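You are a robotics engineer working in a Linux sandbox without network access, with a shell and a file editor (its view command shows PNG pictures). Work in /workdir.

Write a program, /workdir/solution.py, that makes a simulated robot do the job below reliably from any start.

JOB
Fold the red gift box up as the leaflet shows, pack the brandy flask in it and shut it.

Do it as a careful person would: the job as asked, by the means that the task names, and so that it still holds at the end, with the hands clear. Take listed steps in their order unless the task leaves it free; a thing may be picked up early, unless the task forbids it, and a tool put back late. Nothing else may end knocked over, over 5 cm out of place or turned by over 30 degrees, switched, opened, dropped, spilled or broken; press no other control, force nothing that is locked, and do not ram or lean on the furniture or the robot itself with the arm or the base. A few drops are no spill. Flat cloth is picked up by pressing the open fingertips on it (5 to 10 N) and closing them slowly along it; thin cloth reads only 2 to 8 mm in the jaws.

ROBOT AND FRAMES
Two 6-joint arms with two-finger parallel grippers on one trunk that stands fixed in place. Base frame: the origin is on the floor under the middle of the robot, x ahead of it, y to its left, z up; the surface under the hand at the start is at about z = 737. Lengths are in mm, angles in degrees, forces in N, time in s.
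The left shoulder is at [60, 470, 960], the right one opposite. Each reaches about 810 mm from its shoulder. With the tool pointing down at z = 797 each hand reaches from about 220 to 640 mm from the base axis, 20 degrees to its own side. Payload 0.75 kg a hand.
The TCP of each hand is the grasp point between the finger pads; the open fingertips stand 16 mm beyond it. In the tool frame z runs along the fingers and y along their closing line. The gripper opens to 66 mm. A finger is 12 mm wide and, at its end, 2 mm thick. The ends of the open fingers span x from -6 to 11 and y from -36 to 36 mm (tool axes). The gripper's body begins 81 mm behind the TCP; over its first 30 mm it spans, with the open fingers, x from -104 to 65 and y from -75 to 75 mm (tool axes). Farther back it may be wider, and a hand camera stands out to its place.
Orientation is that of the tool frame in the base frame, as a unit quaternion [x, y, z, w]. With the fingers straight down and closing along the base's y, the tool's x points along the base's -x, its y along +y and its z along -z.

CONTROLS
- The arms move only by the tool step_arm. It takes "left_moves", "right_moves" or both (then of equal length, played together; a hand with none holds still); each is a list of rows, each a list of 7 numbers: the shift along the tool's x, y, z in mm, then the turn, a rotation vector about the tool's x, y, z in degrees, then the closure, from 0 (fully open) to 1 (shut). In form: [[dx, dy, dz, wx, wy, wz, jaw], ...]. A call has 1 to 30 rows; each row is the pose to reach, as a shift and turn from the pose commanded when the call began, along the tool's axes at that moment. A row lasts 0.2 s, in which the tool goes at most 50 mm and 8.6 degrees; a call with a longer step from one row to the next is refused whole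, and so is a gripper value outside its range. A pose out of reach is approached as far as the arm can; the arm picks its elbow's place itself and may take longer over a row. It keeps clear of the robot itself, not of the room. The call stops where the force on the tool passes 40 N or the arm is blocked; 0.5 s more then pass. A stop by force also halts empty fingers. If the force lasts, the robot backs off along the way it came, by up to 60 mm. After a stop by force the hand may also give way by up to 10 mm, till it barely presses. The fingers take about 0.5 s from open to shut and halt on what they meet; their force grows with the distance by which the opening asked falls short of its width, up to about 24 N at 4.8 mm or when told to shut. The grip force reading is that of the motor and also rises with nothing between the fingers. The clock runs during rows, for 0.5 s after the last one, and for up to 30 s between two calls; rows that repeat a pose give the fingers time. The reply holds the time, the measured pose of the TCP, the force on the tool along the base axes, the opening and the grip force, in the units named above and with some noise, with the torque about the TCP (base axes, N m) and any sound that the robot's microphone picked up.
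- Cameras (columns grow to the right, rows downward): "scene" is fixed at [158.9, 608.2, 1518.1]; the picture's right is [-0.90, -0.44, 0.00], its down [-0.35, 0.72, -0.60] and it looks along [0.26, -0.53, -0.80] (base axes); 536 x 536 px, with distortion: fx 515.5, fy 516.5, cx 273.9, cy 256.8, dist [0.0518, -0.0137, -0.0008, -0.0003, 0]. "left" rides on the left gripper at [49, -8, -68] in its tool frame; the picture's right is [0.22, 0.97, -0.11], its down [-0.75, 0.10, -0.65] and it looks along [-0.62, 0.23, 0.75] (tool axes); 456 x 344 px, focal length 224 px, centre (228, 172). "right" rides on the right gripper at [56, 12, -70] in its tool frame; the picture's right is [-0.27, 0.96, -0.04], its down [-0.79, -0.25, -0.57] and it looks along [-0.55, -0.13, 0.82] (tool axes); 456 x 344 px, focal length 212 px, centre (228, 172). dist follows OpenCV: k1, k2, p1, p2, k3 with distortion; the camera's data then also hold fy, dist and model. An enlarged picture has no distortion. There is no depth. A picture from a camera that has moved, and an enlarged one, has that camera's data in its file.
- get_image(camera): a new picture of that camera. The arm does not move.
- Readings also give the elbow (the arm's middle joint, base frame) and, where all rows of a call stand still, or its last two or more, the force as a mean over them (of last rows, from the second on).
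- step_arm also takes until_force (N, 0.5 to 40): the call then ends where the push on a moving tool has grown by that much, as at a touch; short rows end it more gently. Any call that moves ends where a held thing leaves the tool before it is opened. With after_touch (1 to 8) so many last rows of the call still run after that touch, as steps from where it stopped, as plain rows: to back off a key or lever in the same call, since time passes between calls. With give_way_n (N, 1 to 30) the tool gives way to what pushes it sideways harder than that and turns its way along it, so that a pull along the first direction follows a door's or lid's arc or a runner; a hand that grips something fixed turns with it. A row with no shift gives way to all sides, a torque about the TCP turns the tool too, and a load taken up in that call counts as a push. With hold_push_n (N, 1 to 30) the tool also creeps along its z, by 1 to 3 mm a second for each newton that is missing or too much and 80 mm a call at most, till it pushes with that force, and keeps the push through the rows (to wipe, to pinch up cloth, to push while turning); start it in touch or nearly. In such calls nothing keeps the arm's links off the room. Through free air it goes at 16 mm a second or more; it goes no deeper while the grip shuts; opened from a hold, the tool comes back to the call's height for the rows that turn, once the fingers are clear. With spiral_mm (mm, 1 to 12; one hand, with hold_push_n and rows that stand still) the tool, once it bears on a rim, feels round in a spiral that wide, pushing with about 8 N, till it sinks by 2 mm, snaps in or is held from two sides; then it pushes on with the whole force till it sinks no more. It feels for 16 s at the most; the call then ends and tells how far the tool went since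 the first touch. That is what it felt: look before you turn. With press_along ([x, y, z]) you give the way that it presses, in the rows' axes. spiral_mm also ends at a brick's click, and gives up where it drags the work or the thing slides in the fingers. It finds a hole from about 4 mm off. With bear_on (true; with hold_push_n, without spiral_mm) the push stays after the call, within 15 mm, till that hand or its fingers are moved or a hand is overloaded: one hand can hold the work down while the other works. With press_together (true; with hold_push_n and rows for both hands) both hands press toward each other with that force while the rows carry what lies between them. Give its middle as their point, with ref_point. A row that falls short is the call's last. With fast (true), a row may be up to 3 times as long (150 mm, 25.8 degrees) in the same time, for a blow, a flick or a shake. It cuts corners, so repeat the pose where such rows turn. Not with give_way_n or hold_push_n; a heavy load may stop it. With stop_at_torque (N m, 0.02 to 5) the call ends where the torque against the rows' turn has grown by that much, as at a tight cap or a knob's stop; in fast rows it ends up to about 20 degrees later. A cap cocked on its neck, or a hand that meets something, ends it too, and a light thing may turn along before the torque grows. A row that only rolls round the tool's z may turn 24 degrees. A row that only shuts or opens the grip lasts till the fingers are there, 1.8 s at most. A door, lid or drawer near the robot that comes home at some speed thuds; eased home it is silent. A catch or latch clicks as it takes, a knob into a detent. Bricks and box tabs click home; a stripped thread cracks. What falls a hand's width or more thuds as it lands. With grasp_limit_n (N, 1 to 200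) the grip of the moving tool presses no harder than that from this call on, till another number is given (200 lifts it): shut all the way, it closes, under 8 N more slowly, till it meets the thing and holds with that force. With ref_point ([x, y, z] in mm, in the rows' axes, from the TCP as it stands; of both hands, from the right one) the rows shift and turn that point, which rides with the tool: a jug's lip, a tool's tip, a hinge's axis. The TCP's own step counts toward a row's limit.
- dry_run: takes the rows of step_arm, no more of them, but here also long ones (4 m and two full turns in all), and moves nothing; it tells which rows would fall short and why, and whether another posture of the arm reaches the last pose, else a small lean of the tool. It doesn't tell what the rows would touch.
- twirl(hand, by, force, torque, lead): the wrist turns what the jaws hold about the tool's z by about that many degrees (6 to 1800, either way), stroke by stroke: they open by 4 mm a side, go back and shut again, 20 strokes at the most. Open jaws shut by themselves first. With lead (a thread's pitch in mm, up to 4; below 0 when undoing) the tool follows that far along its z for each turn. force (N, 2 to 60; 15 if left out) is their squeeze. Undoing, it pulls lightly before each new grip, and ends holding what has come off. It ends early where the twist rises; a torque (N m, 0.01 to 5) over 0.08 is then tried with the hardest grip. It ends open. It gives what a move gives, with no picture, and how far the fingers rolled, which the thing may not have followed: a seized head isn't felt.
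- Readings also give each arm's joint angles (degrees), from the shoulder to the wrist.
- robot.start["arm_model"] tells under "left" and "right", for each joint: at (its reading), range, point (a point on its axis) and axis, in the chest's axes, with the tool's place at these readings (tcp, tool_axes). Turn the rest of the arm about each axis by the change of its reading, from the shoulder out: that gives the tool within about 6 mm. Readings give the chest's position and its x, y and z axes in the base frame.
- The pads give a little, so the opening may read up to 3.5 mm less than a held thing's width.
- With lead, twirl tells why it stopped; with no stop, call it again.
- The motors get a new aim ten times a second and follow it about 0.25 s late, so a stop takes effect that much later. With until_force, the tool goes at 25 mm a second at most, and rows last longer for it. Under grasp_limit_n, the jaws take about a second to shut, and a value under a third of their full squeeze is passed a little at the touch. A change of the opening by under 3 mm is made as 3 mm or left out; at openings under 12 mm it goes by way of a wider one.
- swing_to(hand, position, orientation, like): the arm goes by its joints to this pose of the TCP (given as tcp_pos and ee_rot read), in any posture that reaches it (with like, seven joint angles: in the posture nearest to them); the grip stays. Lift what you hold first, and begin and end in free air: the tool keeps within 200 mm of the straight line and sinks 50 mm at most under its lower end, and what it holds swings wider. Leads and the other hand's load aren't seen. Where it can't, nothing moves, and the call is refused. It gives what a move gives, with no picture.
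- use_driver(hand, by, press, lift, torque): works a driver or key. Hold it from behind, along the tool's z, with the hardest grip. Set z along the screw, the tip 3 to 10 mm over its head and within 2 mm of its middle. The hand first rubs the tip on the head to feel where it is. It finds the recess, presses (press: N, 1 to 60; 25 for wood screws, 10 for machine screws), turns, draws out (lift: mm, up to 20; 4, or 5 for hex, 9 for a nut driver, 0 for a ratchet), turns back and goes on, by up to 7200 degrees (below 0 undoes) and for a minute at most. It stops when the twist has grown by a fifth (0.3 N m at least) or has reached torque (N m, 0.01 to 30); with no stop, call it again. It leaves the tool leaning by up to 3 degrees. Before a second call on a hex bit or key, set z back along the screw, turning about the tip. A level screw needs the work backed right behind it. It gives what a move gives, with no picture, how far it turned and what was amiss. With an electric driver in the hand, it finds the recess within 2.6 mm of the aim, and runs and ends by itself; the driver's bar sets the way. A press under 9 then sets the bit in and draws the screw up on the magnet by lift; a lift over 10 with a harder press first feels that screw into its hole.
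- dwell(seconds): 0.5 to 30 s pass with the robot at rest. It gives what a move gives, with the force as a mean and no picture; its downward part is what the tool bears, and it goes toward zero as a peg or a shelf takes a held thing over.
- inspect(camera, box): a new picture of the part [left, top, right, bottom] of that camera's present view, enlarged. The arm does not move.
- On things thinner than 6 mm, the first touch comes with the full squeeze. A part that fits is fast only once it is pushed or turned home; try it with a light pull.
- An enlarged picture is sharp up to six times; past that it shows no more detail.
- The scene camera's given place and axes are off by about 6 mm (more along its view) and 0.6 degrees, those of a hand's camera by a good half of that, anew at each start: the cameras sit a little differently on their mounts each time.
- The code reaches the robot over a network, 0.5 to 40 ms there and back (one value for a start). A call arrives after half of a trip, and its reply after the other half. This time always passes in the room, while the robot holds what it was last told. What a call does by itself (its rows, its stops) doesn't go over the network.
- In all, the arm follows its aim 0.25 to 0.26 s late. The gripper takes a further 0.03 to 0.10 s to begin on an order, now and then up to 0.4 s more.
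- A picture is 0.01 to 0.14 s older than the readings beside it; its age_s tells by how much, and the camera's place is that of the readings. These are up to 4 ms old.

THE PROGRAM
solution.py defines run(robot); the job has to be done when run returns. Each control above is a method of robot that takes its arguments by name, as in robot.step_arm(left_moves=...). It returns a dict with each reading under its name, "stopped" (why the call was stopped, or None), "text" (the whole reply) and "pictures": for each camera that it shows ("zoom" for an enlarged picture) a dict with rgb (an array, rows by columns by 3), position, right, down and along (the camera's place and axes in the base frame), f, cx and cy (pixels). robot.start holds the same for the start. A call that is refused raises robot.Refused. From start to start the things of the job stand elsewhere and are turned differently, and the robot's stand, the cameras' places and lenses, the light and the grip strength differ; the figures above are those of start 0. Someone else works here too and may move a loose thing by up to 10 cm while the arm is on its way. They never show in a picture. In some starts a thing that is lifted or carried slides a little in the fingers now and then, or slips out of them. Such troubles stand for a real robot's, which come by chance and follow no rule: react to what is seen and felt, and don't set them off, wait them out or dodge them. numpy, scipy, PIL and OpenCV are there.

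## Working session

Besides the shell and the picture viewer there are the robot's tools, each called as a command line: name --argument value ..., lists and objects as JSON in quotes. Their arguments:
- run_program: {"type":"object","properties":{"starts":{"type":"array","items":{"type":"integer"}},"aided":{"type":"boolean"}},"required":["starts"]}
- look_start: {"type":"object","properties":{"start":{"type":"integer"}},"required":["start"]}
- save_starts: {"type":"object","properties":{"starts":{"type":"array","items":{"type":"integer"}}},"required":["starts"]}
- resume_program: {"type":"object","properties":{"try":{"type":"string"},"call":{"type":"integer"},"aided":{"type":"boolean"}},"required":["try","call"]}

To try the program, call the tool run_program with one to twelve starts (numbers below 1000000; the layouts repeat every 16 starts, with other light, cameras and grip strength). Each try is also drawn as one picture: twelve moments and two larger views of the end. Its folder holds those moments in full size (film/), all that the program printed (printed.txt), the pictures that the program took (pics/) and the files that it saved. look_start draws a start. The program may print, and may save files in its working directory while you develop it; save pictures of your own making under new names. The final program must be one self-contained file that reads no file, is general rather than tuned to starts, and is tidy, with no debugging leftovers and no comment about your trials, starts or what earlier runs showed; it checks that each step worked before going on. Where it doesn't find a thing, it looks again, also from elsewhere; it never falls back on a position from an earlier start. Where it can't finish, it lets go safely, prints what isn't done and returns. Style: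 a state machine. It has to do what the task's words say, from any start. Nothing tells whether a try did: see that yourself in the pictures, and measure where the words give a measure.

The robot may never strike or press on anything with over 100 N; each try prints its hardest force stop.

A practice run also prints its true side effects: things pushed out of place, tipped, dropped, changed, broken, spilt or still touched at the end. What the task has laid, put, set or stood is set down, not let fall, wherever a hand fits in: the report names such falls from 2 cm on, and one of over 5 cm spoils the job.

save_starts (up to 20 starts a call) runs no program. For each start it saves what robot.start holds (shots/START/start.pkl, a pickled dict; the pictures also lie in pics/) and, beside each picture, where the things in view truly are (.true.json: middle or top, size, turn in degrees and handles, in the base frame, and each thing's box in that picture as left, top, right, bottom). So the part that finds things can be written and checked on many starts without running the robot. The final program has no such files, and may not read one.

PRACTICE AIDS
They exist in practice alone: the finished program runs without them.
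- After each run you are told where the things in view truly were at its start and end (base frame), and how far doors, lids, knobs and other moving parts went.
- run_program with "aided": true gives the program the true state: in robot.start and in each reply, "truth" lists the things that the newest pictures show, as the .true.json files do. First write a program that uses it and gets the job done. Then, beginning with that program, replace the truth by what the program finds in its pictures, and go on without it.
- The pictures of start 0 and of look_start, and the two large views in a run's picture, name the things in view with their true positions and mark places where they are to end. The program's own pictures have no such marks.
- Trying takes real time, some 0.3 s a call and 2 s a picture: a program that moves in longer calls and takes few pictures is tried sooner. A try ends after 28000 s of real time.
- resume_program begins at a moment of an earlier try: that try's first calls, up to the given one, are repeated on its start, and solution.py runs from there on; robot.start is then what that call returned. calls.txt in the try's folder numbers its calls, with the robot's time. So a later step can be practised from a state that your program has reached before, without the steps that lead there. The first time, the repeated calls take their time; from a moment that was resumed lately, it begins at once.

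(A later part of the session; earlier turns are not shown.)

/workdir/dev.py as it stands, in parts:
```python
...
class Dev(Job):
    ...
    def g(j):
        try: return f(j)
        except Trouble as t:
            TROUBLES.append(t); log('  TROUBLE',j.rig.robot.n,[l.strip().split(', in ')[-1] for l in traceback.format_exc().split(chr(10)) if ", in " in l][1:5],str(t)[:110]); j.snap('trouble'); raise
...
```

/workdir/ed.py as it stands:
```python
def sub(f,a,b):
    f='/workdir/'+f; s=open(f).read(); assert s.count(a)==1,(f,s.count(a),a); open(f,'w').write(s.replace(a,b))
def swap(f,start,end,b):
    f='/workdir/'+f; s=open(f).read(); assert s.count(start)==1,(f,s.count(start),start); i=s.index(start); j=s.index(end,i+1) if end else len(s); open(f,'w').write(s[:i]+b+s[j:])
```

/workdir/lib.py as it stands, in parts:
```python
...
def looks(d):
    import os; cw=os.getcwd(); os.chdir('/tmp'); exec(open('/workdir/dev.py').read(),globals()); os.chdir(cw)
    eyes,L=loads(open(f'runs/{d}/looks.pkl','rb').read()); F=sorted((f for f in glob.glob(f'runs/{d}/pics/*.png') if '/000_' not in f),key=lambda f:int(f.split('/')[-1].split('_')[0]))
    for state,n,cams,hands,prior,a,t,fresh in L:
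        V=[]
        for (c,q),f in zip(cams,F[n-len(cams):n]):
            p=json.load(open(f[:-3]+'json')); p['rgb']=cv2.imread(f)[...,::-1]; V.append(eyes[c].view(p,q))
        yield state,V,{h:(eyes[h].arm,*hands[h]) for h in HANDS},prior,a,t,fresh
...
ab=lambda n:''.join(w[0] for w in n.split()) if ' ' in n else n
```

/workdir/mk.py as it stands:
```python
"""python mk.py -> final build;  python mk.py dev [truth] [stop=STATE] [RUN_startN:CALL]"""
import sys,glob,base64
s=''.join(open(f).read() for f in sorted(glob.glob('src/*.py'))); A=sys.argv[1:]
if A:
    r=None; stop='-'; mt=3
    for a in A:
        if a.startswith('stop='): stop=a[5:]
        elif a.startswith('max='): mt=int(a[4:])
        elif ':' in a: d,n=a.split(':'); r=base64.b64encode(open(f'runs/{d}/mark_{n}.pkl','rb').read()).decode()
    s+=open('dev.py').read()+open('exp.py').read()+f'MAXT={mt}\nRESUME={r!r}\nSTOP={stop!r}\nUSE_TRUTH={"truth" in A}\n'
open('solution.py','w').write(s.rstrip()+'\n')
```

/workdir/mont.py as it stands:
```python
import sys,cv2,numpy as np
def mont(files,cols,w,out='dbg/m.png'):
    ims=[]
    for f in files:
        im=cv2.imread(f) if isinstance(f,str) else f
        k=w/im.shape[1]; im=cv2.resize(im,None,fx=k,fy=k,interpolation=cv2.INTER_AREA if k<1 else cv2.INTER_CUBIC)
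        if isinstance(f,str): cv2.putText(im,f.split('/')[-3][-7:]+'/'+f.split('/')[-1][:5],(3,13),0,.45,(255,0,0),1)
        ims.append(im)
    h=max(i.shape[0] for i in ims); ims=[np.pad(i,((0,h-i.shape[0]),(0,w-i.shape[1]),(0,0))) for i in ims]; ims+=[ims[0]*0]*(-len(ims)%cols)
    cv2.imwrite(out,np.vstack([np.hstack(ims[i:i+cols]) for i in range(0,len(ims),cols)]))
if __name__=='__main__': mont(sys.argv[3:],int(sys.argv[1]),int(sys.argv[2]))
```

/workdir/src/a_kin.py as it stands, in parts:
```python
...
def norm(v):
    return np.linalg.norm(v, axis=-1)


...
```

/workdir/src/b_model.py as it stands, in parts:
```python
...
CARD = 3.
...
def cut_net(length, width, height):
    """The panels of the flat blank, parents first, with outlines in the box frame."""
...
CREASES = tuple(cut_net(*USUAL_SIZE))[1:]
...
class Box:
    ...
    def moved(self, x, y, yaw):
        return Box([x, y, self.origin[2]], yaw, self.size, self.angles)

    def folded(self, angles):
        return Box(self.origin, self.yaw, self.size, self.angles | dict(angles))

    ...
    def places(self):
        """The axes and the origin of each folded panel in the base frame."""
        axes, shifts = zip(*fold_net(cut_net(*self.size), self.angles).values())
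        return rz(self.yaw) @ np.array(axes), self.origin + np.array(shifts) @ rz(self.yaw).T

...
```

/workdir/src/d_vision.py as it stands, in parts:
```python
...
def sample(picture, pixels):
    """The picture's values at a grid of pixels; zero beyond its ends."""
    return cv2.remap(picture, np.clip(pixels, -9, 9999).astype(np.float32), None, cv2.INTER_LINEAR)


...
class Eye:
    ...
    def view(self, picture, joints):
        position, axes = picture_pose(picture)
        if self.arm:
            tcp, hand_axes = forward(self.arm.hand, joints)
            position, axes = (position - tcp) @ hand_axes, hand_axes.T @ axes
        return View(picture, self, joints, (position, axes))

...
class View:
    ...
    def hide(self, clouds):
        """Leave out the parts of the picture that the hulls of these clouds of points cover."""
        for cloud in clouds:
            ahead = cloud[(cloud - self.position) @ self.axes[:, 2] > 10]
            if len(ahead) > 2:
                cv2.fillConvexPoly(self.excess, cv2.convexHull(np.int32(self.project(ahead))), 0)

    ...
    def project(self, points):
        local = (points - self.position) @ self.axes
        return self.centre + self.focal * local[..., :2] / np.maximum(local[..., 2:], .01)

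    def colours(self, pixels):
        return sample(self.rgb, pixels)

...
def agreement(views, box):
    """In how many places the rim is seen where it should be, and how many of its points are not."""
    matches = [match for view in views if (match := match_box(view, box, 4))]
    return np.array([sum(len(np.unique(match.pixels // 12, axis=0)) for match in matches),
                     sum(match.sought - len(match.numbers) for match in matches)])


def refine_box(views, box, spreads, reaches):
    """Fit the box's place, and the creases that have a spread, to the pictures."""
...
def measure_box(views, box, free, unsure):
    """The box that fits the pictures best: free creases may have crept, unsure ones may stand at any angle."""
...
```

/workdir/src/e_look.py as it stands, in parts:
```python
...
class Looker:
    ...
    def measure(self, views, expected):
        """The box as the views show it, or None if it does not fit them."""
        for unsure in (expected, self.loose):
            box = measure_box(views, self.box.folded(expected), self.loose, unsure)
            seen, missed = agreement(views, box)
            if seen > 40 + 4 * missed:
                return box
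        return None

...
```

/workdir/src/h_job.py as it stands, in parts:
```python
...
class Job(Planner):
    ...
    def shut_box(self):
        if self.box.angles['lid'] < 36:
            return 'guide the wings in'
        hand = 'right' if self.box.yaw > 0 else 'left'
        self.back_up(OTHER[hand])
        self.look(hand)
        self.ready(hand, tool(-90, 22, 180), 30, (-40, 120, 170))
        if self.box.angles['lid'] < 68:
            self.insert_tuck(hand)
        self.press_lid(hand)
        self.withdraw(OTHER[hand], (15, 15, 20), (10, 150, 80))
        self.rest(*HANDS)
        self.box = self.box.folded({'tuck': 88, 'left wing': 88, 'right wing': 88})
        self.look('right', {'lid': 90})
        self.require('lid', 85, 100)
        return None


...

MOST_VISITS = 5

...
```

```bash
cd /workdir && sed -n 1,340p src/d_vision.py | sed -n '/^def agreement/,/^def search_box/p'; cat > t21.py <<'E'
"""agreement of true fits and of wrong fits"""
from lib import *
rng=np.random.default_rng(0)
for d in sys.argv[1:]:
  R=[];Wr=[]
  for i,(state,V,hands,prior,(ex,loose),t,fresh) in enumerate(looks(d)):
    if t is None: continue
    hide(V,hands)
    b=measure_box(V,prior,loose,ex); g=agreement(V,b); e=np.r_[b.origin[:2]-t.origin[:2],b.yaw-t.yaw]
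    bad=[f"{ab(k)}:{b.angles[k]:.0f}/{v:.0f}" for k,v in t.angles.items() if abs(v-b.angles[k])>(12 if 'inner' in k or 'ear' in k else 6) and k in fresh and k in loose]
    R.append(f"{g[0]:.0f}/{g[1]:.0f}"+('*' if g[0]<=40+4*g[1] else '')+(f"[{i} {e} {' '.join(bad)}]" if bad or np.abs(e).max()>3.5 else ''))
    if i%4==0:
      p=prior.moved(*(np.r_[prior.origin[:2],prior.yaw]+[40,-45,15])); b=measure_box(V,p,loose,ex); g=agreement(V,b)
      if norm(b.origin-t.origin)>8: Wr.append(f"{g[0]:.0f}/{g[1]:.0f}")
  print(d,*R); print(' wrong',*Wr)
E
(python t21.py 072_start0 > dbg/a.txt 2>&1 &  python t21.py 072_start6 > dbg/b.txt 2>&1; wait); cat dbg/a.txt dbg/b.txt
```

```text
def agreement(views, box):
    """In how many places the rim is seen where it should be, and how many of its points are not."""
    matches = [match for view in views if (match := match_box(view, box, 4))]
    return np.array([sum(len(np.unique(match.pixels // 12, axis=0)) for match in matches),
                     sum(match.sought - len(match.numbers) for match in matches)])


def refine_box(views, box, spreads, reaches):
    """Fit the box's place, and the creases that have a spread, to the pictures."""
    def build(values):
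        return box.moved(*values[:3]).folded(zip(spreads, values[3:]))

    values = np.r_[box.origin[:2], box.yaw, [box.angles[crease] for crease in spreads]]
    return build(fit(views, build, values, np.r_[8, 8, 4, list(spreads.values())], reaches)[0])


def measure_box(views, box, free, unsure):
    """The box that fits the pictures best: free creases may have crept, unsure ones may stand at any angle."""
    spreads = {crease: 15 if crease in unsure else 6 for crease in (*free, *unsure)}
    box = refine_box(views, box, spreads, (20, 12, 7))
    for crease in unsure:
        start = box.angles[crease]
        angle = max(start + np.arange(-6 * ((start + 45) // 6), (94 if crease == 'lid' else 120) - start, 6), key=lambda angle:
                    agreement(views, box.folded({crease: angle})) @ [1, -1] - abs(angle - start) / 12)
        box = box.folded({crease: angle})
    return refine_box(views, box, spreads, (8, 5, 4))


def search_box(views, box):
072_start0 180/2 186/3 187/3 211/2 211/2 143/4 150/3 149/7 173/6 168/8 173/8 181/7 142/6 217/9 123/4 109/4 116/17[16 [-0. -1.  0.] lo:99/90] 142/17[17 [ 1. -1. -1.] lo:98/90] 153/17[18 [ 0. -1. -0.] lo:99/90] 198/17[19 [ 0. -1. -1.] lw:46/58 lo:99/90] 155/9[20 [ 0.  2. -0.] lw:49/58] 155/11[21 [ 0.  1. -1.] lw:49/58] 183/6[22 [ 0. -1.  0.] lw:46/58] 222/12[23 [-0.  1.  0.] lw:49/58 rw:47/58] 247/25[24 [ 0. -1.  0.] lw:46/58 rw:50/58] 200/40*[25 [ 0. -1. -0.] tuck:73/88] 192/24[26 [-0.  1. -0.] tuck:75/89] 148/22[27 [-0.  2.  0.] tuck:77/86] 137/12[28 [ 0.  1. -1.] lw:94/105] 112/6[29 [-1.  1. -1.] lw:96/103] 144/8[30 [-2. -1. -0.] rw:62/88] 99/7 163/10[32 [-1. -1. -0.] lid:83/91] 164/10[33 [-1. -1. -0.] lid:83/91] 110/13[34 [ 0. -1.  1.] lid:83/91 tuck:126/88 lw:53/89 rw:59/89] 164/15[35 [-2. -1. -0.] lid:83/91 tuck:95/88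 lw:33/89 rw:57/89] 104/17*[36 [-1. -1. -0.] lid:82/91 tuck:125/88 lw:45/89 rw:57/89] 165/13[37 [-2. -0. -0.] lid:83/91 tuck:104/88 lw:45/89 rw:57/89]
 wrong 46/180 28/256 38/216 17/221 20/251 20/334 19/382 19/207 14/233 9/232
072_start6 23/349*[0 [31. 79. 18.] ] 258/14 234/6 259/7 212/8 202/2 196/1 195/2 196/1 167/2 176/2 171/6 219/9 171/6 173/3 185/6 141/6 236/4 178/2 151/4 145/3 187/9 149/5 214/7[23 [ 2. -2.  1.] tuck:62/72 lw:46/57] 138/6[24 [2. 0. 1.] lw:50/57] 135/9 228/9 203/8 193/6[28 [ 1.  1. -0.] tuck:60/72] 221/19[29 [2. 1. 0.] tuck:60/72] 169/19[30 [2. 0. 0.] tuck:48/91] 166/35*[31 [1. 1. 1.] tuck:49/89] 157/32*[32 [ 1. -0.  1.] tuck:50/88] 159/22[33 [ 0. -1.  0.] tuck:49/83] 124/15[34 [-0. -1.  1.] tuck:48/77] 148/30*[35 [-0.  0.  1.] tuck:49/72] 116/35*[36 [-0. -2.  0.] tuck:50/72] 167/7 171/14[38 [0. 1. 0.] lid:83/91 rw:56/88]
 wrong 22/324 37/208 10/224 46/262 14/284 13/216 4/363 22/342 35/236 20/225
```

```bash
cd /workdir && cat > t22.py <<'E'
from lib import *
for d,idx in (('072_start0',(32,33,35,37)),('072_start6',(38,)),('072_start1',(38,39))):
  for i,(state,V,hands,prior,(ex,loose),t,fresh) in enumerate(looks(d)):
    if i not in idx: continue
    hide(V,hands)
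    loose=['lid','tuck','left wing','right wing']
    p=prior.folded({k:90 for k in prior.angles}).folded({'tuck': 88, 'left wing': 88, 'right wing': 88})
    b=measure_box(V,p,loose,{'lid':90}); c=measure_box(V,p,[],{'lid':90})
    print(d,i,agreement(V,b),{k:round(b.angles[k]) for k in loose},'lidonly',round(c.angles['lid']),agreement(V,c),'true',{ab(k):round(v) for k,v in t.angles.items() if k in('lid','back','front','left outer','right outer')})
E
python t22.py
```

```text
072_start0 32 [162   8] {'lid': 83, 'tuck': 89, 'left wing': 88, 'right wing': 88} lidonly 82 [159   8] true {'front': 89, 'back': 92, 'lid': 91, 'lo': 90, 'ro': 89}
072_start0 33 [154   8] {'lid': 83, 'tuck': 87, 'left wing': 88, 'right wing': 88} lidonly 83 [164   8] true {'front': 89, 'back': 92, 'lid': 91, 'lo': 90, 'ro': 89}
072_start0 35 [162  12] {'lid': 83, 'tuck': 88, 'left wing': 88, 'right wing': 88} lidonly 82 [162  12] true {'front': 89, 'back': 91, 'lid': 91, 'lo': 90, 'ro': 89}
072_start0 37 [164   8] {'lid': 92, 'tuck': 88, 'left wing': 88, 'right wing': 88} lidonly 91 [164   8] true {'front': 89, 'back': 91, 'lid': 91, 'lo': 90, 'ro': 89}
072_start6 38 [164   3] {'lid': 94, 'tuck': 88, 'left wing': 88, 'right wing': 88} lidonly 82 [165   6] true {'front': 89, 'back': 92, 'lid': 91, 'lo': 89, 'ro': 89}
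072_start1 38 [102   6] {'lid': 89, 'tuck': 86, 'left wing': 88, 'right wing': 88} lidonly 82 [103   4] true {'front': 90, 'back': 90, 'lid': 71, 'lo': 89, 'ro': 89}
```

```bash
cd /workdir && cat t19.py; sed -n '1,/^def agreement/p' src/d_vision.py | sed -n '/^class View/,$p'; python t19.py 072_start0:32:0 072_start1:38:0
```

```text
"""python t19.py RUN_startN:LOOK:CAM ...: picture | matches of the true box | matches of the fit"""
from lib import *
ims=[]
def show(v,b):
    o=draw(v); m=match_box(v,b,4); r=b.rim(); n,l,*_=visible_rim(v,b,r)
    for k,u in zip(n,v.project(r.points[n]+l)): cv2.circle(o,tuple(int(x) for x in u.round()),1,(0,255,0) if k in m.numbers else (255,0,0),-1)
    return o
for a in sys.argv[1:]:
    d,i,c=a.split(':'); state,V,hands,prior,(ex,loose),t,fresh=list(looks(d))[int(i)]; hide(V,hands); v=V[int(c)]
    b=measure_box(V,prior,loose,ex); print(agreement(V,t),agreement(V,b),{ab(k):(round(b.angles[k]),round(t.angles[k])) for k in loose})
    ims+=[show(v,t)[:440],show(v,b)[:440]]
mont(ims,4,440)
class View:
    """A picture with the best knowledge of where it was taken from."""

    def __init__(self, picture, eye, joints, mount):
        self.eye, self.joints, self.mount = eye, joints, mount
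        self.rgb = cv2.GaussianBlur(picture['rgb'].astype(np.float32), (0, 0), .7)
        self.focal, self.centre = picture['f'], np.array([picture['cx'], picture['cy']]) - .5
        self.dark = .4 * np.percentile(self.rgb[::4, ::4, 0], 90)
        red, green = redness(self.rgb), self.rgb[..., 1]
        pale = green >= .7 * np.percentile(green, 95)
        self.excess = red - np.median(red[pale]) - RED
        frame = np.uint8((green < .6 * np.median(green[pale])) & (self.excess < -RED / 2))
        self.excess[cv2.dilate(cv2.erode(frame, np.ones((15, 15))), np.ones((21, 21))) > 0] = 0
        self.locate()

    def hide(self, clouds):
        """Leave out the parts of the picture that the hulls of these clouds of points cover."""
        for cloud in clouds:
            ahead = cloud[(cloud - self.position) @ self.axes[:, 2] > 10]
            if len(ahead) > 2:
                cv2.fillConvexPoly(self.excess, cv2.convexHull(np.int32(self.project(ahead))), 0)

    def locate(self):
        self.position, self.axes = self.eye.pose(self.joints, self.mount)

    def project(self, points):
        local = (points - self.position) @ self.axes
        return self.centre + self.focal * local[..., :2] / np.maximum(local[..., 2:], .01)

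    def colours(self, pixels):
        return sample(self.rgb, pixels)

    def evidence(self, pixels):
        """1 where the picture is red, -1 where it is not, 0 where the robot is in the way."""
        return np.clip(sample(self.excess, pixels) / .1, -1, 1)


Match = namedtuple('Match', 'numbers lifts pixels normals weights sought')


def visible_rim(view, box, rim):
    """The rim points at which the red must end in this view: at the box's outline, or at the pale cut edge of the card.

    Also gives the way from the card's middle to that end, the direction beyond it and the room there.
    """
    rays = (view.position - rim.points) / norm(view.position - rim.points)[:, None]
    facing, edge_on = np.sum(rays * rim.normals, 1), np.sum(rays * rim.outward, 1)
    face = np.where(facing > -.12, 1, -1)[:, None]
    beyond = face * (rim.outward * facing[:, None] - rim.normals * edge_on[:, None]) / np.hypot(facing, edge_on)[:, None]
    lifts = np.where(rim.cut[:, None], face * rim.normals, beyond) * CARD / 2
    outline, bare = (np.isinf(box.hits(view.position, rim.points + step * beyond, rim.panels)) for step in (5, -5))
    room = np.where(outline, 5, rim.cut * edge_on * CARD / 2)
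    points = rim.points + lifts * np.where(outline, 1, -1)[:, None]
    shown = (room > .6) & ((points - view.position) @ view.axes[:, 2] > 40) & ((np.abs(facing) > .12) | rim.cut & ~bare)
    shown &= (view.evidence(view.project(points[:, None] + 4 * beyond[:, None] * [[-1], [1]])) != 0).all(1)
    shown &= box.hits(view.position, points, rim.panels) > norm(points - view.position) - 2
    return np.flatnonzero(shown), lifts[shown], beyond[shown], room[shown]


def match_box(view, box, reach):
    """For each visible point of the box's rim, the edge in the picture within `reach` mm of it."""
    rim = box.rim()
    numbers, lifts, beyond, room = visible_rim(view, box, rim)
    if len(numbers) < 2:
        return None
    points = rim.points[numbers] + lifts
    pixels, scales = view.project(points), (points - view.position) @ view.axes[:, 2] / view.focal
    along = view.project(points + np.cross(rim.normals, rim.outward)[numbers]) - pixels
    normals = along[:, ::-1] * [1, -1] / norm(along)[:, None]
    normals *= np.sign(np.sum((view.project(points + beyond) - pixels) * normals, 1))[:, None]
    strides = normals * np.maximum(reach / scales / 20, .25)[:, None]
    line = pixels[:, None] + strides[:, None] * np.arange(-24, 25)[:, None]
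    inside, outside = ((normals * length[:, None])[:, None] for length in (1 + 2 / scales, room * (.4 + 1 / scales)))
    tint = view.colours(line) @ [1, -1.1, 0]
    drops = tint[:, :-4] - tint[:, 4:]
    inner, outer = sample(view.excess, line - inside), sample(view.excess, line + outside)
    fitting = (inner > 0) & (outer != 0) & (outer + RED < (inner + RED) * np.where(room < 5, .8, .6)[:, None])
    scores = drops[:, 2:-2] * fitting[:, 4:-4] / (1 + (np.arange(-20, 21) / 25) ** 2)
    best, rows = scores.argmax(1), np.arange(len(line))
    before, peak, after = (drops[rows, best + i] for i in (0, 2, 4))
    steps = best - 20 + np.clip((after - before) / np.maximum(2 * peak - before - after, 1e-6), -2, 2)
    found = scores.max(1) > 4
    parts = (numbers, lifts, pixels + strides * steps[:, None], normals * scales[:, None], 1 / (1 + scales ** 2 / 2))
    return Match(*(part[found] for part in parts), len(numbers))


def fit(views, build, values, spreads, reaches):
    """Adjust the values until the thing built from them lies on the edges in the pictures.

    Returns the values, how uncertain each still is, and the misses in each view that shows the thing.
    """
    moved = np.zeros(len(values))
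    for reach in reaches:
        thing = build(values + moved * spreads)
        matches = {view: found for view in views if (found := match_box(view, thing, reach))}

        def misses(change):
            points = build(values + (moved + change) * spreads).rim().points
            return [np.sum((view.project(points[m.numbers] + m.lifts) - m.pixels) * m.normals, 1)
                    for view, m in matches.items()]

        miss = np.concatenate([[], *misses(0)])
        slopes = np.column_stack([np.concatenate([[], *misses(change)]) - miss for change in np.eye(len(values)) / 100]) * 100
        change = np.zeros(len(values))
        for _ in range(8):
            weights = np.concatenate([[], *(m.weights for m in matches.values())])
            weights /= (4 + reach ** 2 / 8) * (1 + ((miss + slopes @ change) / (reach / 4)) ** 2) ** 2
            firmness = (slopes.T * weights) @ slopes + np.eye(len(values))
            change = -np.linalg.solve(firmness, slopes.T @ (weights * miss) + moved)
        moved += change
    return values + moved * spreads, spreads * np.sqrt(np.diag(np.linalg.inv(firmness))), dict(zip(matches, misses(0)))


def calibrate(views, eyes, blank):
    """Fit the errors of both arms and of all cameras, and the flat blank's place and size, to the pictures."""
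    errors = [eye.error for eye in eyes.values()]
    spreads = [np.repeat([3, .4] if eye.arm else [8, .7], 3) for eye in eyes.values()]
    for hand in HANDS:
        errors += [eyes[hand].arm.offsets, eyes[hand].arm.shift]
        spreads += [[2, 1, 1, 4, 2, 4], [3, 3, 3]]

    def build(values):
        for error, part in zip(errors, np.split(values[7:], np.cumsum([len(error) for error in errors]))):
            error[:] = part
        for view in views:
            view.locate()
        return Box(values[:3], values[3], values[4:7])

    values, _, misses = fit(views, build, np.concatenate([blank.origin, [blank.yaw], blank.size, *errors]),
                            np.concatenate([[20, 20, 8, 5, 8, 7, 4], *spreads]), (60, 50, 40, 30, 20, 14, 10, 6, 4, 4))
    return build(values), misses


def agreement(views, box):
[167   4] [163  10] {'lid': (83, 91), 'tuck': (89, 88), 'lw': (86, 89), 'lo': (88, 90), 'rw': (86, 89), 'ro': (91, 89)}
[102   7] [97 12] {'lid': (93, 71), 'tuck': (84, 115), 'lw': (65, 88), 'lo': (93, 89), 'rw': (-8, 88), 'ro': (87, 89)}
```

```bash
cd /workdir && cat src/b_model.py
```

```text
# ---------------------------------------------------------------- the box

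CARD = 3.
USUAL_SIZE = (185., 102., 50.)
Panel = namedtuple('Panel', 'parent hinge outward outline')


@lru_cache(16)
def cut_net(length, width, height):
    """The panels of the flat blank, parents first, with outlines in the box frame."""
    l, w = length / 2, width / 2
    wall_end, ear, wall_top = l - 3.1, w - 4.2, w + height
    outer, top, inner = l + height, l + height + 6.7, l + 2 * height + 4
    lid, lid_end, wing, tuck_end = width - 2.7, l - 10.8, height - 9.8, l - 15.8
    tuck = wall_top + lid + height - 6
    ear_outline = [(w + 3.8, wall_end), (w + 3.8, wall_end + ear - 3.5), (w + 7.8, wall_end + ear),
                   (w + .63 * height, wall_end + ear), (wall_top - 3.4, wall_end + ear / 2),
                   (wall_top - 1.8, wall_end)]
    wing_shape = ((0, 0), (.012, .16), (.047, .35), (.11, .51), (.195, .68), (.42, 1), (.755, 1))
    wing_outline = [(wall_top + 3.3 + a * lid, lid_end + b * wing) for a, b in wing_shape]
    wing_outline.append((wall_top + lid - 6.5, lid_end))
    tuck_outline = [(wall_top + lid, tuck_end)]
    tuck_outline += [(tuck - 22 + 22 * sin(a), tuck_end - 22 + 22 * cos(a)) for a in (0, 30, 60, 90)]
    front_outline = [(11 - wall_top, 2), (7.5 - wall_top, 8), (-wall_top, 11.5), (-wall_top, wall_end),
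                     (-w, wall_end)]

    def whole(half):
        return half + [(x, -y) for x, y in half[::-1]]

    net = {'base': Panel(None, None, None, whole([(-w, l), (w, l)])),
           'front': Panel('base', (-w, 0), (-1, 0), whole(front_outline)),
           'back': Panel('base', (w, 0), (1, 0), whole([(w, wall_end), (wall_top, wall_end)])),
           'lid': Panel('back', (wall_top, 0), (1, 0), whole([(wall_top, lid_end), (wall_top + lid, lid_end)])),
           'tuck': Panel('lid', (wall_top + lid, 0), (1, 0), whole(tuck_outline))}
    for hand, s in SIDE.items():
        for name, parent, hinge, outline in (
                ('front ear', 'front', wall_end, [(-x, y) for x, y in ear_outline]),
                ('back ear', 'back', wall_end, ear_outline),
                ('wing', 'lid', lid_end, wing_outline),
                ('outer', 'base', l, [(w, l), (w + 1.6, l + 6), (w + 1.6, outer), (-w - 1.6, outer),
                                      (-w - 1.6, l + 6), (-w, l)]),
                ('top', hand + ' outer', outer, [(w - 2.4, outer), (w - 2.4, top), (2.4 - w, top), (2.4 - w, outer)]),
                ('inner', hand + ' top', top, [(w - 2.4, top), (w - 5.8, inner), (5.8 - w, inner), (2.4 - w, top)])):
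            net[f'{hand} {name}'] = Panel(parent, (0, s * hinge), (0, s), [(x, s * y) for x, y in outline])
    return net


def fold_net(net, angles):
    """For each panel, the turn and shift that take its flat outline to its folded place."""
    places = {}
    for name, panel in net.items():
        if panel.parent is None:
            places[name] = np.eye(3), UP * CARD / 2
            continue
        axes, shift = places[panel.parent]
        angle = angles[name]
        fold = ry(-angle * panel.outward[0]) if panel.outward[0] else rx(angle * panel.outward[1])
        hinge = np.array([*panel.hinge, 0.])
        places[name] = axes @ fold, shift + axes @ (hinge - fold @ hinge)
    return places


@lru_cache(16)
def net_bounds(*size):
    """For each panel, the lines that bound it: inside is where (x, y, 1) times each of them is negative."""
    net = cut_net(*size)
    lines = np.tile([0., 0., -1.], (len(net), 10, 1))
    for panel_lines, panel in zip(lines, net.values()):
        hull = ConvexHull(panel.outline).equations
        panel_lines[:len(hull)] = hull
    return lines


def on_blank(size, x, y):
    points = np.stack([x, y, np.ones_like(x)], -1)
    return np.any([(points @ lines.T).max(-1) <= 0 for lines in net_bounds(*size)], 0)


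@lru_cache(16)
def net_rim(*size):
    """Points all round each flat panel: its number, the point, the outward direction and whether the card is cut there."""
    rows = []
    for number, (panel, usual) in enumerate(zip(cut_net(*size).values(), cut_net(*USUAL_SIZE).values())):
        corners = np.array(panel.outline)
        sides = np.roll(corners, -1, 0) - corners
        winding = np.sign(np.sum(corners[:, 0] * sides[:, 1] - corners[:, 1] * sides[:, 0]))
        for corner, side, count in zip(corners, sides, norm(np.roll(usual.outline, -1, 0) - usual.outline) // 7):
            outward = winding * side[::-1] * [1, -1] / norm(side)
            rows += [(number, *(corner + side * (i + .5) / count), 0, *outward, 0) for i in range(int(count))]
    numbers, points, outward = np.split(np.array(rows), [1, 4], 1)
    return np.int32(numbers[:, 0]), points, outward, ~on_blank(size, *(points + outward).T[:2])


CREASES = tuple(cut_net(*USUAL_SIZE))[1:]
Rim = namedtuple('Rim', 'panels points outward normals cut')
Way = namedtuple('Way', 'tip axes gap push', defaults=(np.zeros(3),))


class Box:
    """What is believed about the box: its place, its size and the angle of each crease."""

    def __init__(self, origin, yaw, size, angles=()):
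        self.origin = np.array(origin, float)
        self.yaw = float(yaw)
        self.size = np.array(size, float)
        self.angles = dict.fromkeys(CREASES, 0.) | dict(angles)

    def moved(self, x, y, yaw):
        return Box([x, y, self.origin[2]], yaw, self.size, self.angles)

    def folded(self, angles):
        return Box(self.origin, self.yaw, self.size, self.angles | dict(angles))

    @property
    def halves(self):
        """Half the length, half the width and the height."""
        return self.size * [.5, .5, 1]

    def flap_lift(self, hand):
        """How high the end of a side flap stands off the table."""
        outer, top, inner = (self.angles[f'{hand} {crease}'] for crease in ('outer', 'top', 'inner'))
        return self.size[2] * (sin(outer) + sin(outer + top + inner))

    def places(self):
        """The axes and the origin of each folded panel in the base frame."""
        axes, shifts = zip(*fold_net(cut_net(*self.size), self.angles).values())
        return rz(self.yaw) @ np.array(axes), self.origin + np.array(shifts) @ rz(self.yaw).T

    def rim(self):
        panels, points, outward, cut = net_rim(*self.size)
        axes, shifts = (part[panels] for part in self.places())
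        return Rim(panels, np.einsum('nij,nj->ni', axes, points) + shifts,
                   np.einsum('nij,nj->ni', axes, outward), axes[:, :, 2], cut)

    def hits(self, eye, points, own):
        """How far from the eye the ray to each point first meets a panel other than its own."""
        axes, shifts = self.places()
        starts = (eye - shifts)[:, None] @ axes
        rays = (points - eye) / norm(points - eye)[:, None] @ axes
        lengths = -starts[..., 2] / (rays[..., 2] + 1e-9)
        spots = starts + rays * lengths[..., None] + UP
        met = ((spots @ net_bounds(*self.size).transpose(0, 2, 1)).max(2) < 0) & (lengths > 0)
        return np.where(met & (np.arange(len(axes))[:, None] != own), lengths, np.inf).min(0)

    def side_axes(self, hand):
        """The box's axes, mirrored so that Y points to that hand's side."""
        return rz(self.yaw) * [1, SIDE[hand], 1]

    def way(self, hand, point, axes, gap, push=(0, 0, 0)):
        """A waypoint from the terms of the left hand, mirrored for the right one."""
        side = self.side_axes(hand)
        return Way(self.origin + side @ point, side @ axes * [1, SIDE[hand], 1], gap, side @ push)

    def local(self, hand, point):
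        return (point - self.origin) @ self.side_axes(hand)
```

View /workdir/dbg/m.png

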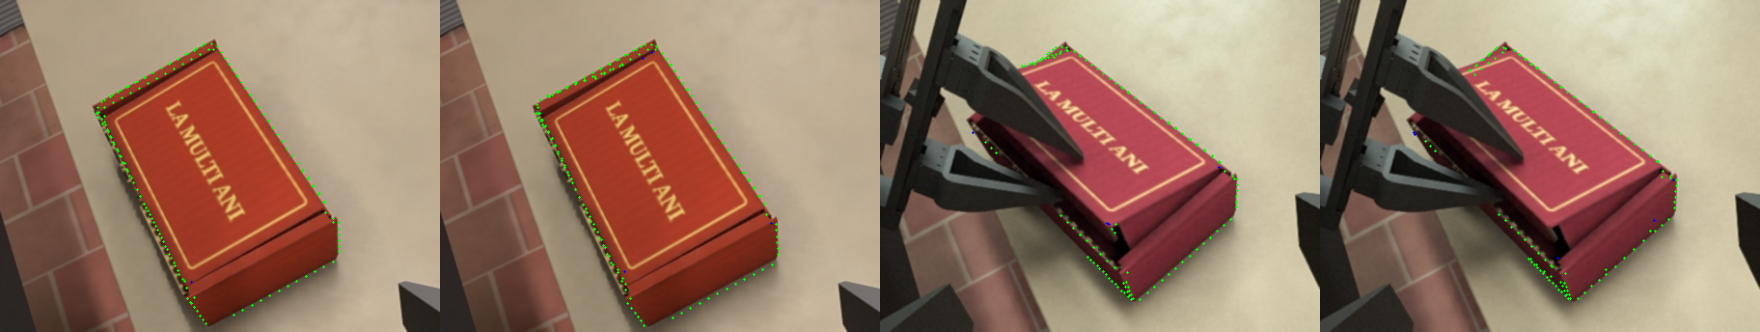

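```bash
cd /workdir && cat > t22.py <<'E'
from lib import *
ims=[]
for d,idx in (('072_start0',(31,32)),('072_start6',(37,38)),('072_start1',(37,38))):
  for i,(state,V,hands,prior,(ex,loose),t,fresh) in enumerate(looks(d)):
    if i not in idx: continue
    l,w,h=t.halves; k=list(cut_net(*t.size)).index('lid'); A,S=[p[k] for p in t.places()]
    u,v=np.meshgrid(np.arange(-10,115,.5),np.arange(-100,100,.5))
    P=np.stack([w+h+u,v,0*u-1.5],-1)@A.T+S
    im=V[0].colours(V[0].project(P)); g=im[...,1]
    cu=g[80:320].mean(0); cv=np.r_['1',g[:,45:85],g[:,160:190]].mean(1)
    a=np.argmax(cu[24:60])+24; b=np.argmax(cu[170:int(2*(2*w+3))])+170; c=np.argmax(cv[int(2*(113-l)):90])+int(2*(113-l)); e=np.argmax(cv[310:int(2*(87+l))])+310
    print(d,i,round(t.angles['lid']),'lid',round(2*w-2.7,1),round(l-10.8,1),'frame',a/2-10,round(b/2-10-(2*w-2.7),1),round(c/2-100+(l-10.8),1),round(e/2-100-(l-10.8),1))
    ims.append(np.uint8(im[...,::-1]).copy())
cv2.imwrite('dbg/m.png',np.hstack(ims))
E
python t22.py
```

```text
072_start0 31 52 lid 103.7 85.0 frame 6.0 -8.2 8.0 -9.0
072_start0 32 91 lid 103.7 85.0 frame 7.5 -7.2 9.0 -8.5
072_start6 37 91 lid 96.8 83.7 frame 6.0 -8.8 8.7 -9.2
072_start6 38 91 lid 96.8 83.7 frame 6.0 -8.8 9.2 -8.7
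072_start1 37 49 lid 95.5 83.8 frame 8.0 -7.5 8.8 -8.8
072_start1 38 71 lid 95.5 83.8 frame 6.5 -8.5 9.3 -8.3
```

View /workdir/dbg/m.png

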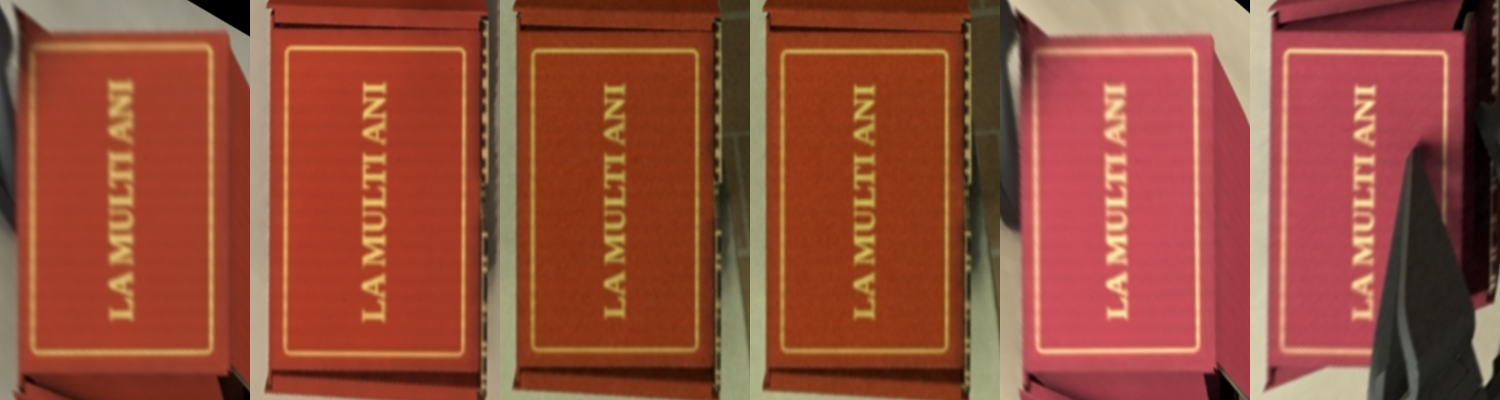

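```bash
cd /workdir && cat > e.py <<'E'
from ed import *
sub('src/d_vision.py','''def measure_box(views, box, free, unsure):''','''def frame_score(view, box):
    """The share of the pale frame printed on the lid that shows where it should be."""
    l, w, h = box.halves
    axes, origin = (part[1 + CREASES.index('lid')] for part in box.places())
    square = np.array([(side, along)[::order] for side in (-1, 1) for order in (-1, 1) for along in np.linspace(-.9, .9, 14)])
    shifts = np.reshape(np.mgrid[-2:3, -2:3].T, (-1, 1, 2)) + [2 * w + h - 1.9, 0]
    within, line, without = (sample(view.excess, view.project(
        origin - CARD / 2 * axes[:, 2] + (shifts + square * [w - 8.9 + grown, l - 19.6 + grown]) @ axes[:, :2].T)) for grown in (-3.5, 0, 3.5))
    return np.clip((np.minimum(within, without) - line) / .25, 0, 1).mean(1).max()


def measure_box(views, box, free, unsure):''')
sub('src/d_vision.py','''        box = box.folded({crease: angle})
    return refine_box(views, box, spreads, (8, 5, 4))''','''        box = box.folded({crease: angle})
    if box.angles['back'] > 85 and 'lid' in spreads:
        scores = {angle: max(frame_score(view, box.folded({'lid': angle})) for view in views) for angle in range(30, 97)}
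        if max(scores.values()) > .4:
            box = box.folded({'lid': max(scores, key=scores.get)})
            spreads['lid'] = .1
    return refine_box(views, box, spreads, (8, 5, 4))''')
sub('src/e_look.py','''        for unsure in (expected, self.loose):
''','''        for unsure, strictness in ((expected, 6), (self.loose, 2)):
''')
sub('src/e_look.py','seen > 40 + 4 * missed','seen > 40 + strictness * missed')
sub('src/h_job.py','MOST_VISITS = 5','MOST_VISITS = 7')
E
python e.py; cat > t22.py <<'E'
from lib import *
for d,idx in (('072_start0',range(27,35)),('072_start6',range(34,39)),('072_start1',range(33,40))):
  for i,(state,V,hands,prior,(ex,loose),t,fresh) in enumerate(looks(d)):
    if i not in idx: continue
    hide(V,hands)
    loose=['lid','tuck','left wing','right wing']
    p=prior.folded({k:90 for k in prior.angles if k not in loose}); t0=time.time()
    b=measure_box(V,p,loose,{'lid':90}); t1=time.time()-t0
    S=np.array([[frame_score(v,b.folded({'lid':a})) for a in range(30,97)] for v in V])
    print(d,i,agreement(V,b),round(b.angles['lid']),'true',round(t.angles['lid']),S.argmax(1)+30,np.round(S.max(1)*100),np.round(np.median(S,1)*100),round(t1,1))
E
python t22.py
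```

```text
072_start0 27 [152  21] 18 true 17 [46 38 45] [4. 5. 2.] [1. 2. 1.] 0.4
072_start0 28 [135  10] 38 true 35 [37 96 37] [28.  4. 23.] [2. 2. 1.] 0.4
072_start0 29 [115   4] 52 true 50 [52 94 52] [25. 10. 31.] [2. 1. 8.] 0.4
072_start0 30 [141   9] 54 true 53 [54 54] [80. 92.] [13. 19.] 0.3
072_start0 31 [98 10] 53 true 52 [52 53] [48. 57.] [7. 6.] 0.3
072_start0 32 [163   6] 93 true 91 [92 93] [ 96. 100.] [ 5. 16.] 0.3
072_start0 33 [160   5] 93 true 91 [92 93] [ 95. 100.] [ 5. 17.] 0.3
072_start0 34 [105  14] 93 true 91 [92 92] [84. 60.] [4. 4.] 0.3
072_start6 34 [125  12] 53 true 51 [53 96 53] [30. 17. 74.] [2. 3. 3.] 0.4
072_start6 35 [152  28] 52 true 51 [52 52] [67. 82.] [12.  5.] 0.3
072_start6 36 [121  30] 52 true 51 [52 52] [63. 75.] [10.  4.] 0.3
072_start6 37 [163   3] 93 true 91 [92 93] [ 93. 100.] [15.  8.] 0.3
072_start6 38 [163   3] 94 true 91 [93 93] [ 93. 100.] [13.  7.] 0.3
072_start1 33 [164   5] 18 true 17 [96 89 74] [6. 6. 4.] [2. 3. 2.] 0.4
072_start1 34 [167   5] 34 true 33 [34 95 74] [29.  5. 15.] [2. 2. 3.] 0.4
072_start1 35 [154   2] 53 true 51 [53 96 53] [32. 14. 55.] [2. 2. 4.] 0.4
072_start1 36 [172   3] 51 true 49 [51 51] [55. 86.] [3. 4.] 0.3
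072_start1 37 [140   3] 50 true 49 [50 50] [81. 69.] [21.  4.] 0.3
072_start1 38 [93  7] 71 true 71 [71 71] [62. 58.] [20. 28.] 0.3
```

```bash
cd /workdir && sed -i "s/self.require('lid', 85, 100)/self.require('lid', 88, 100)/" src/h_job.py && cp -r src old/src_ctx11 && python mk.py dev max=3 && python fake.py 0 | tail -5 | cut -c1-300
```

```text
0  [335.   0.] park r20,-15 e20 [ 520. -340.] pe17 | twist_wing.rreach=4 tip_lid.lreach=-8 insert_tuck.lq4=5 10s
```

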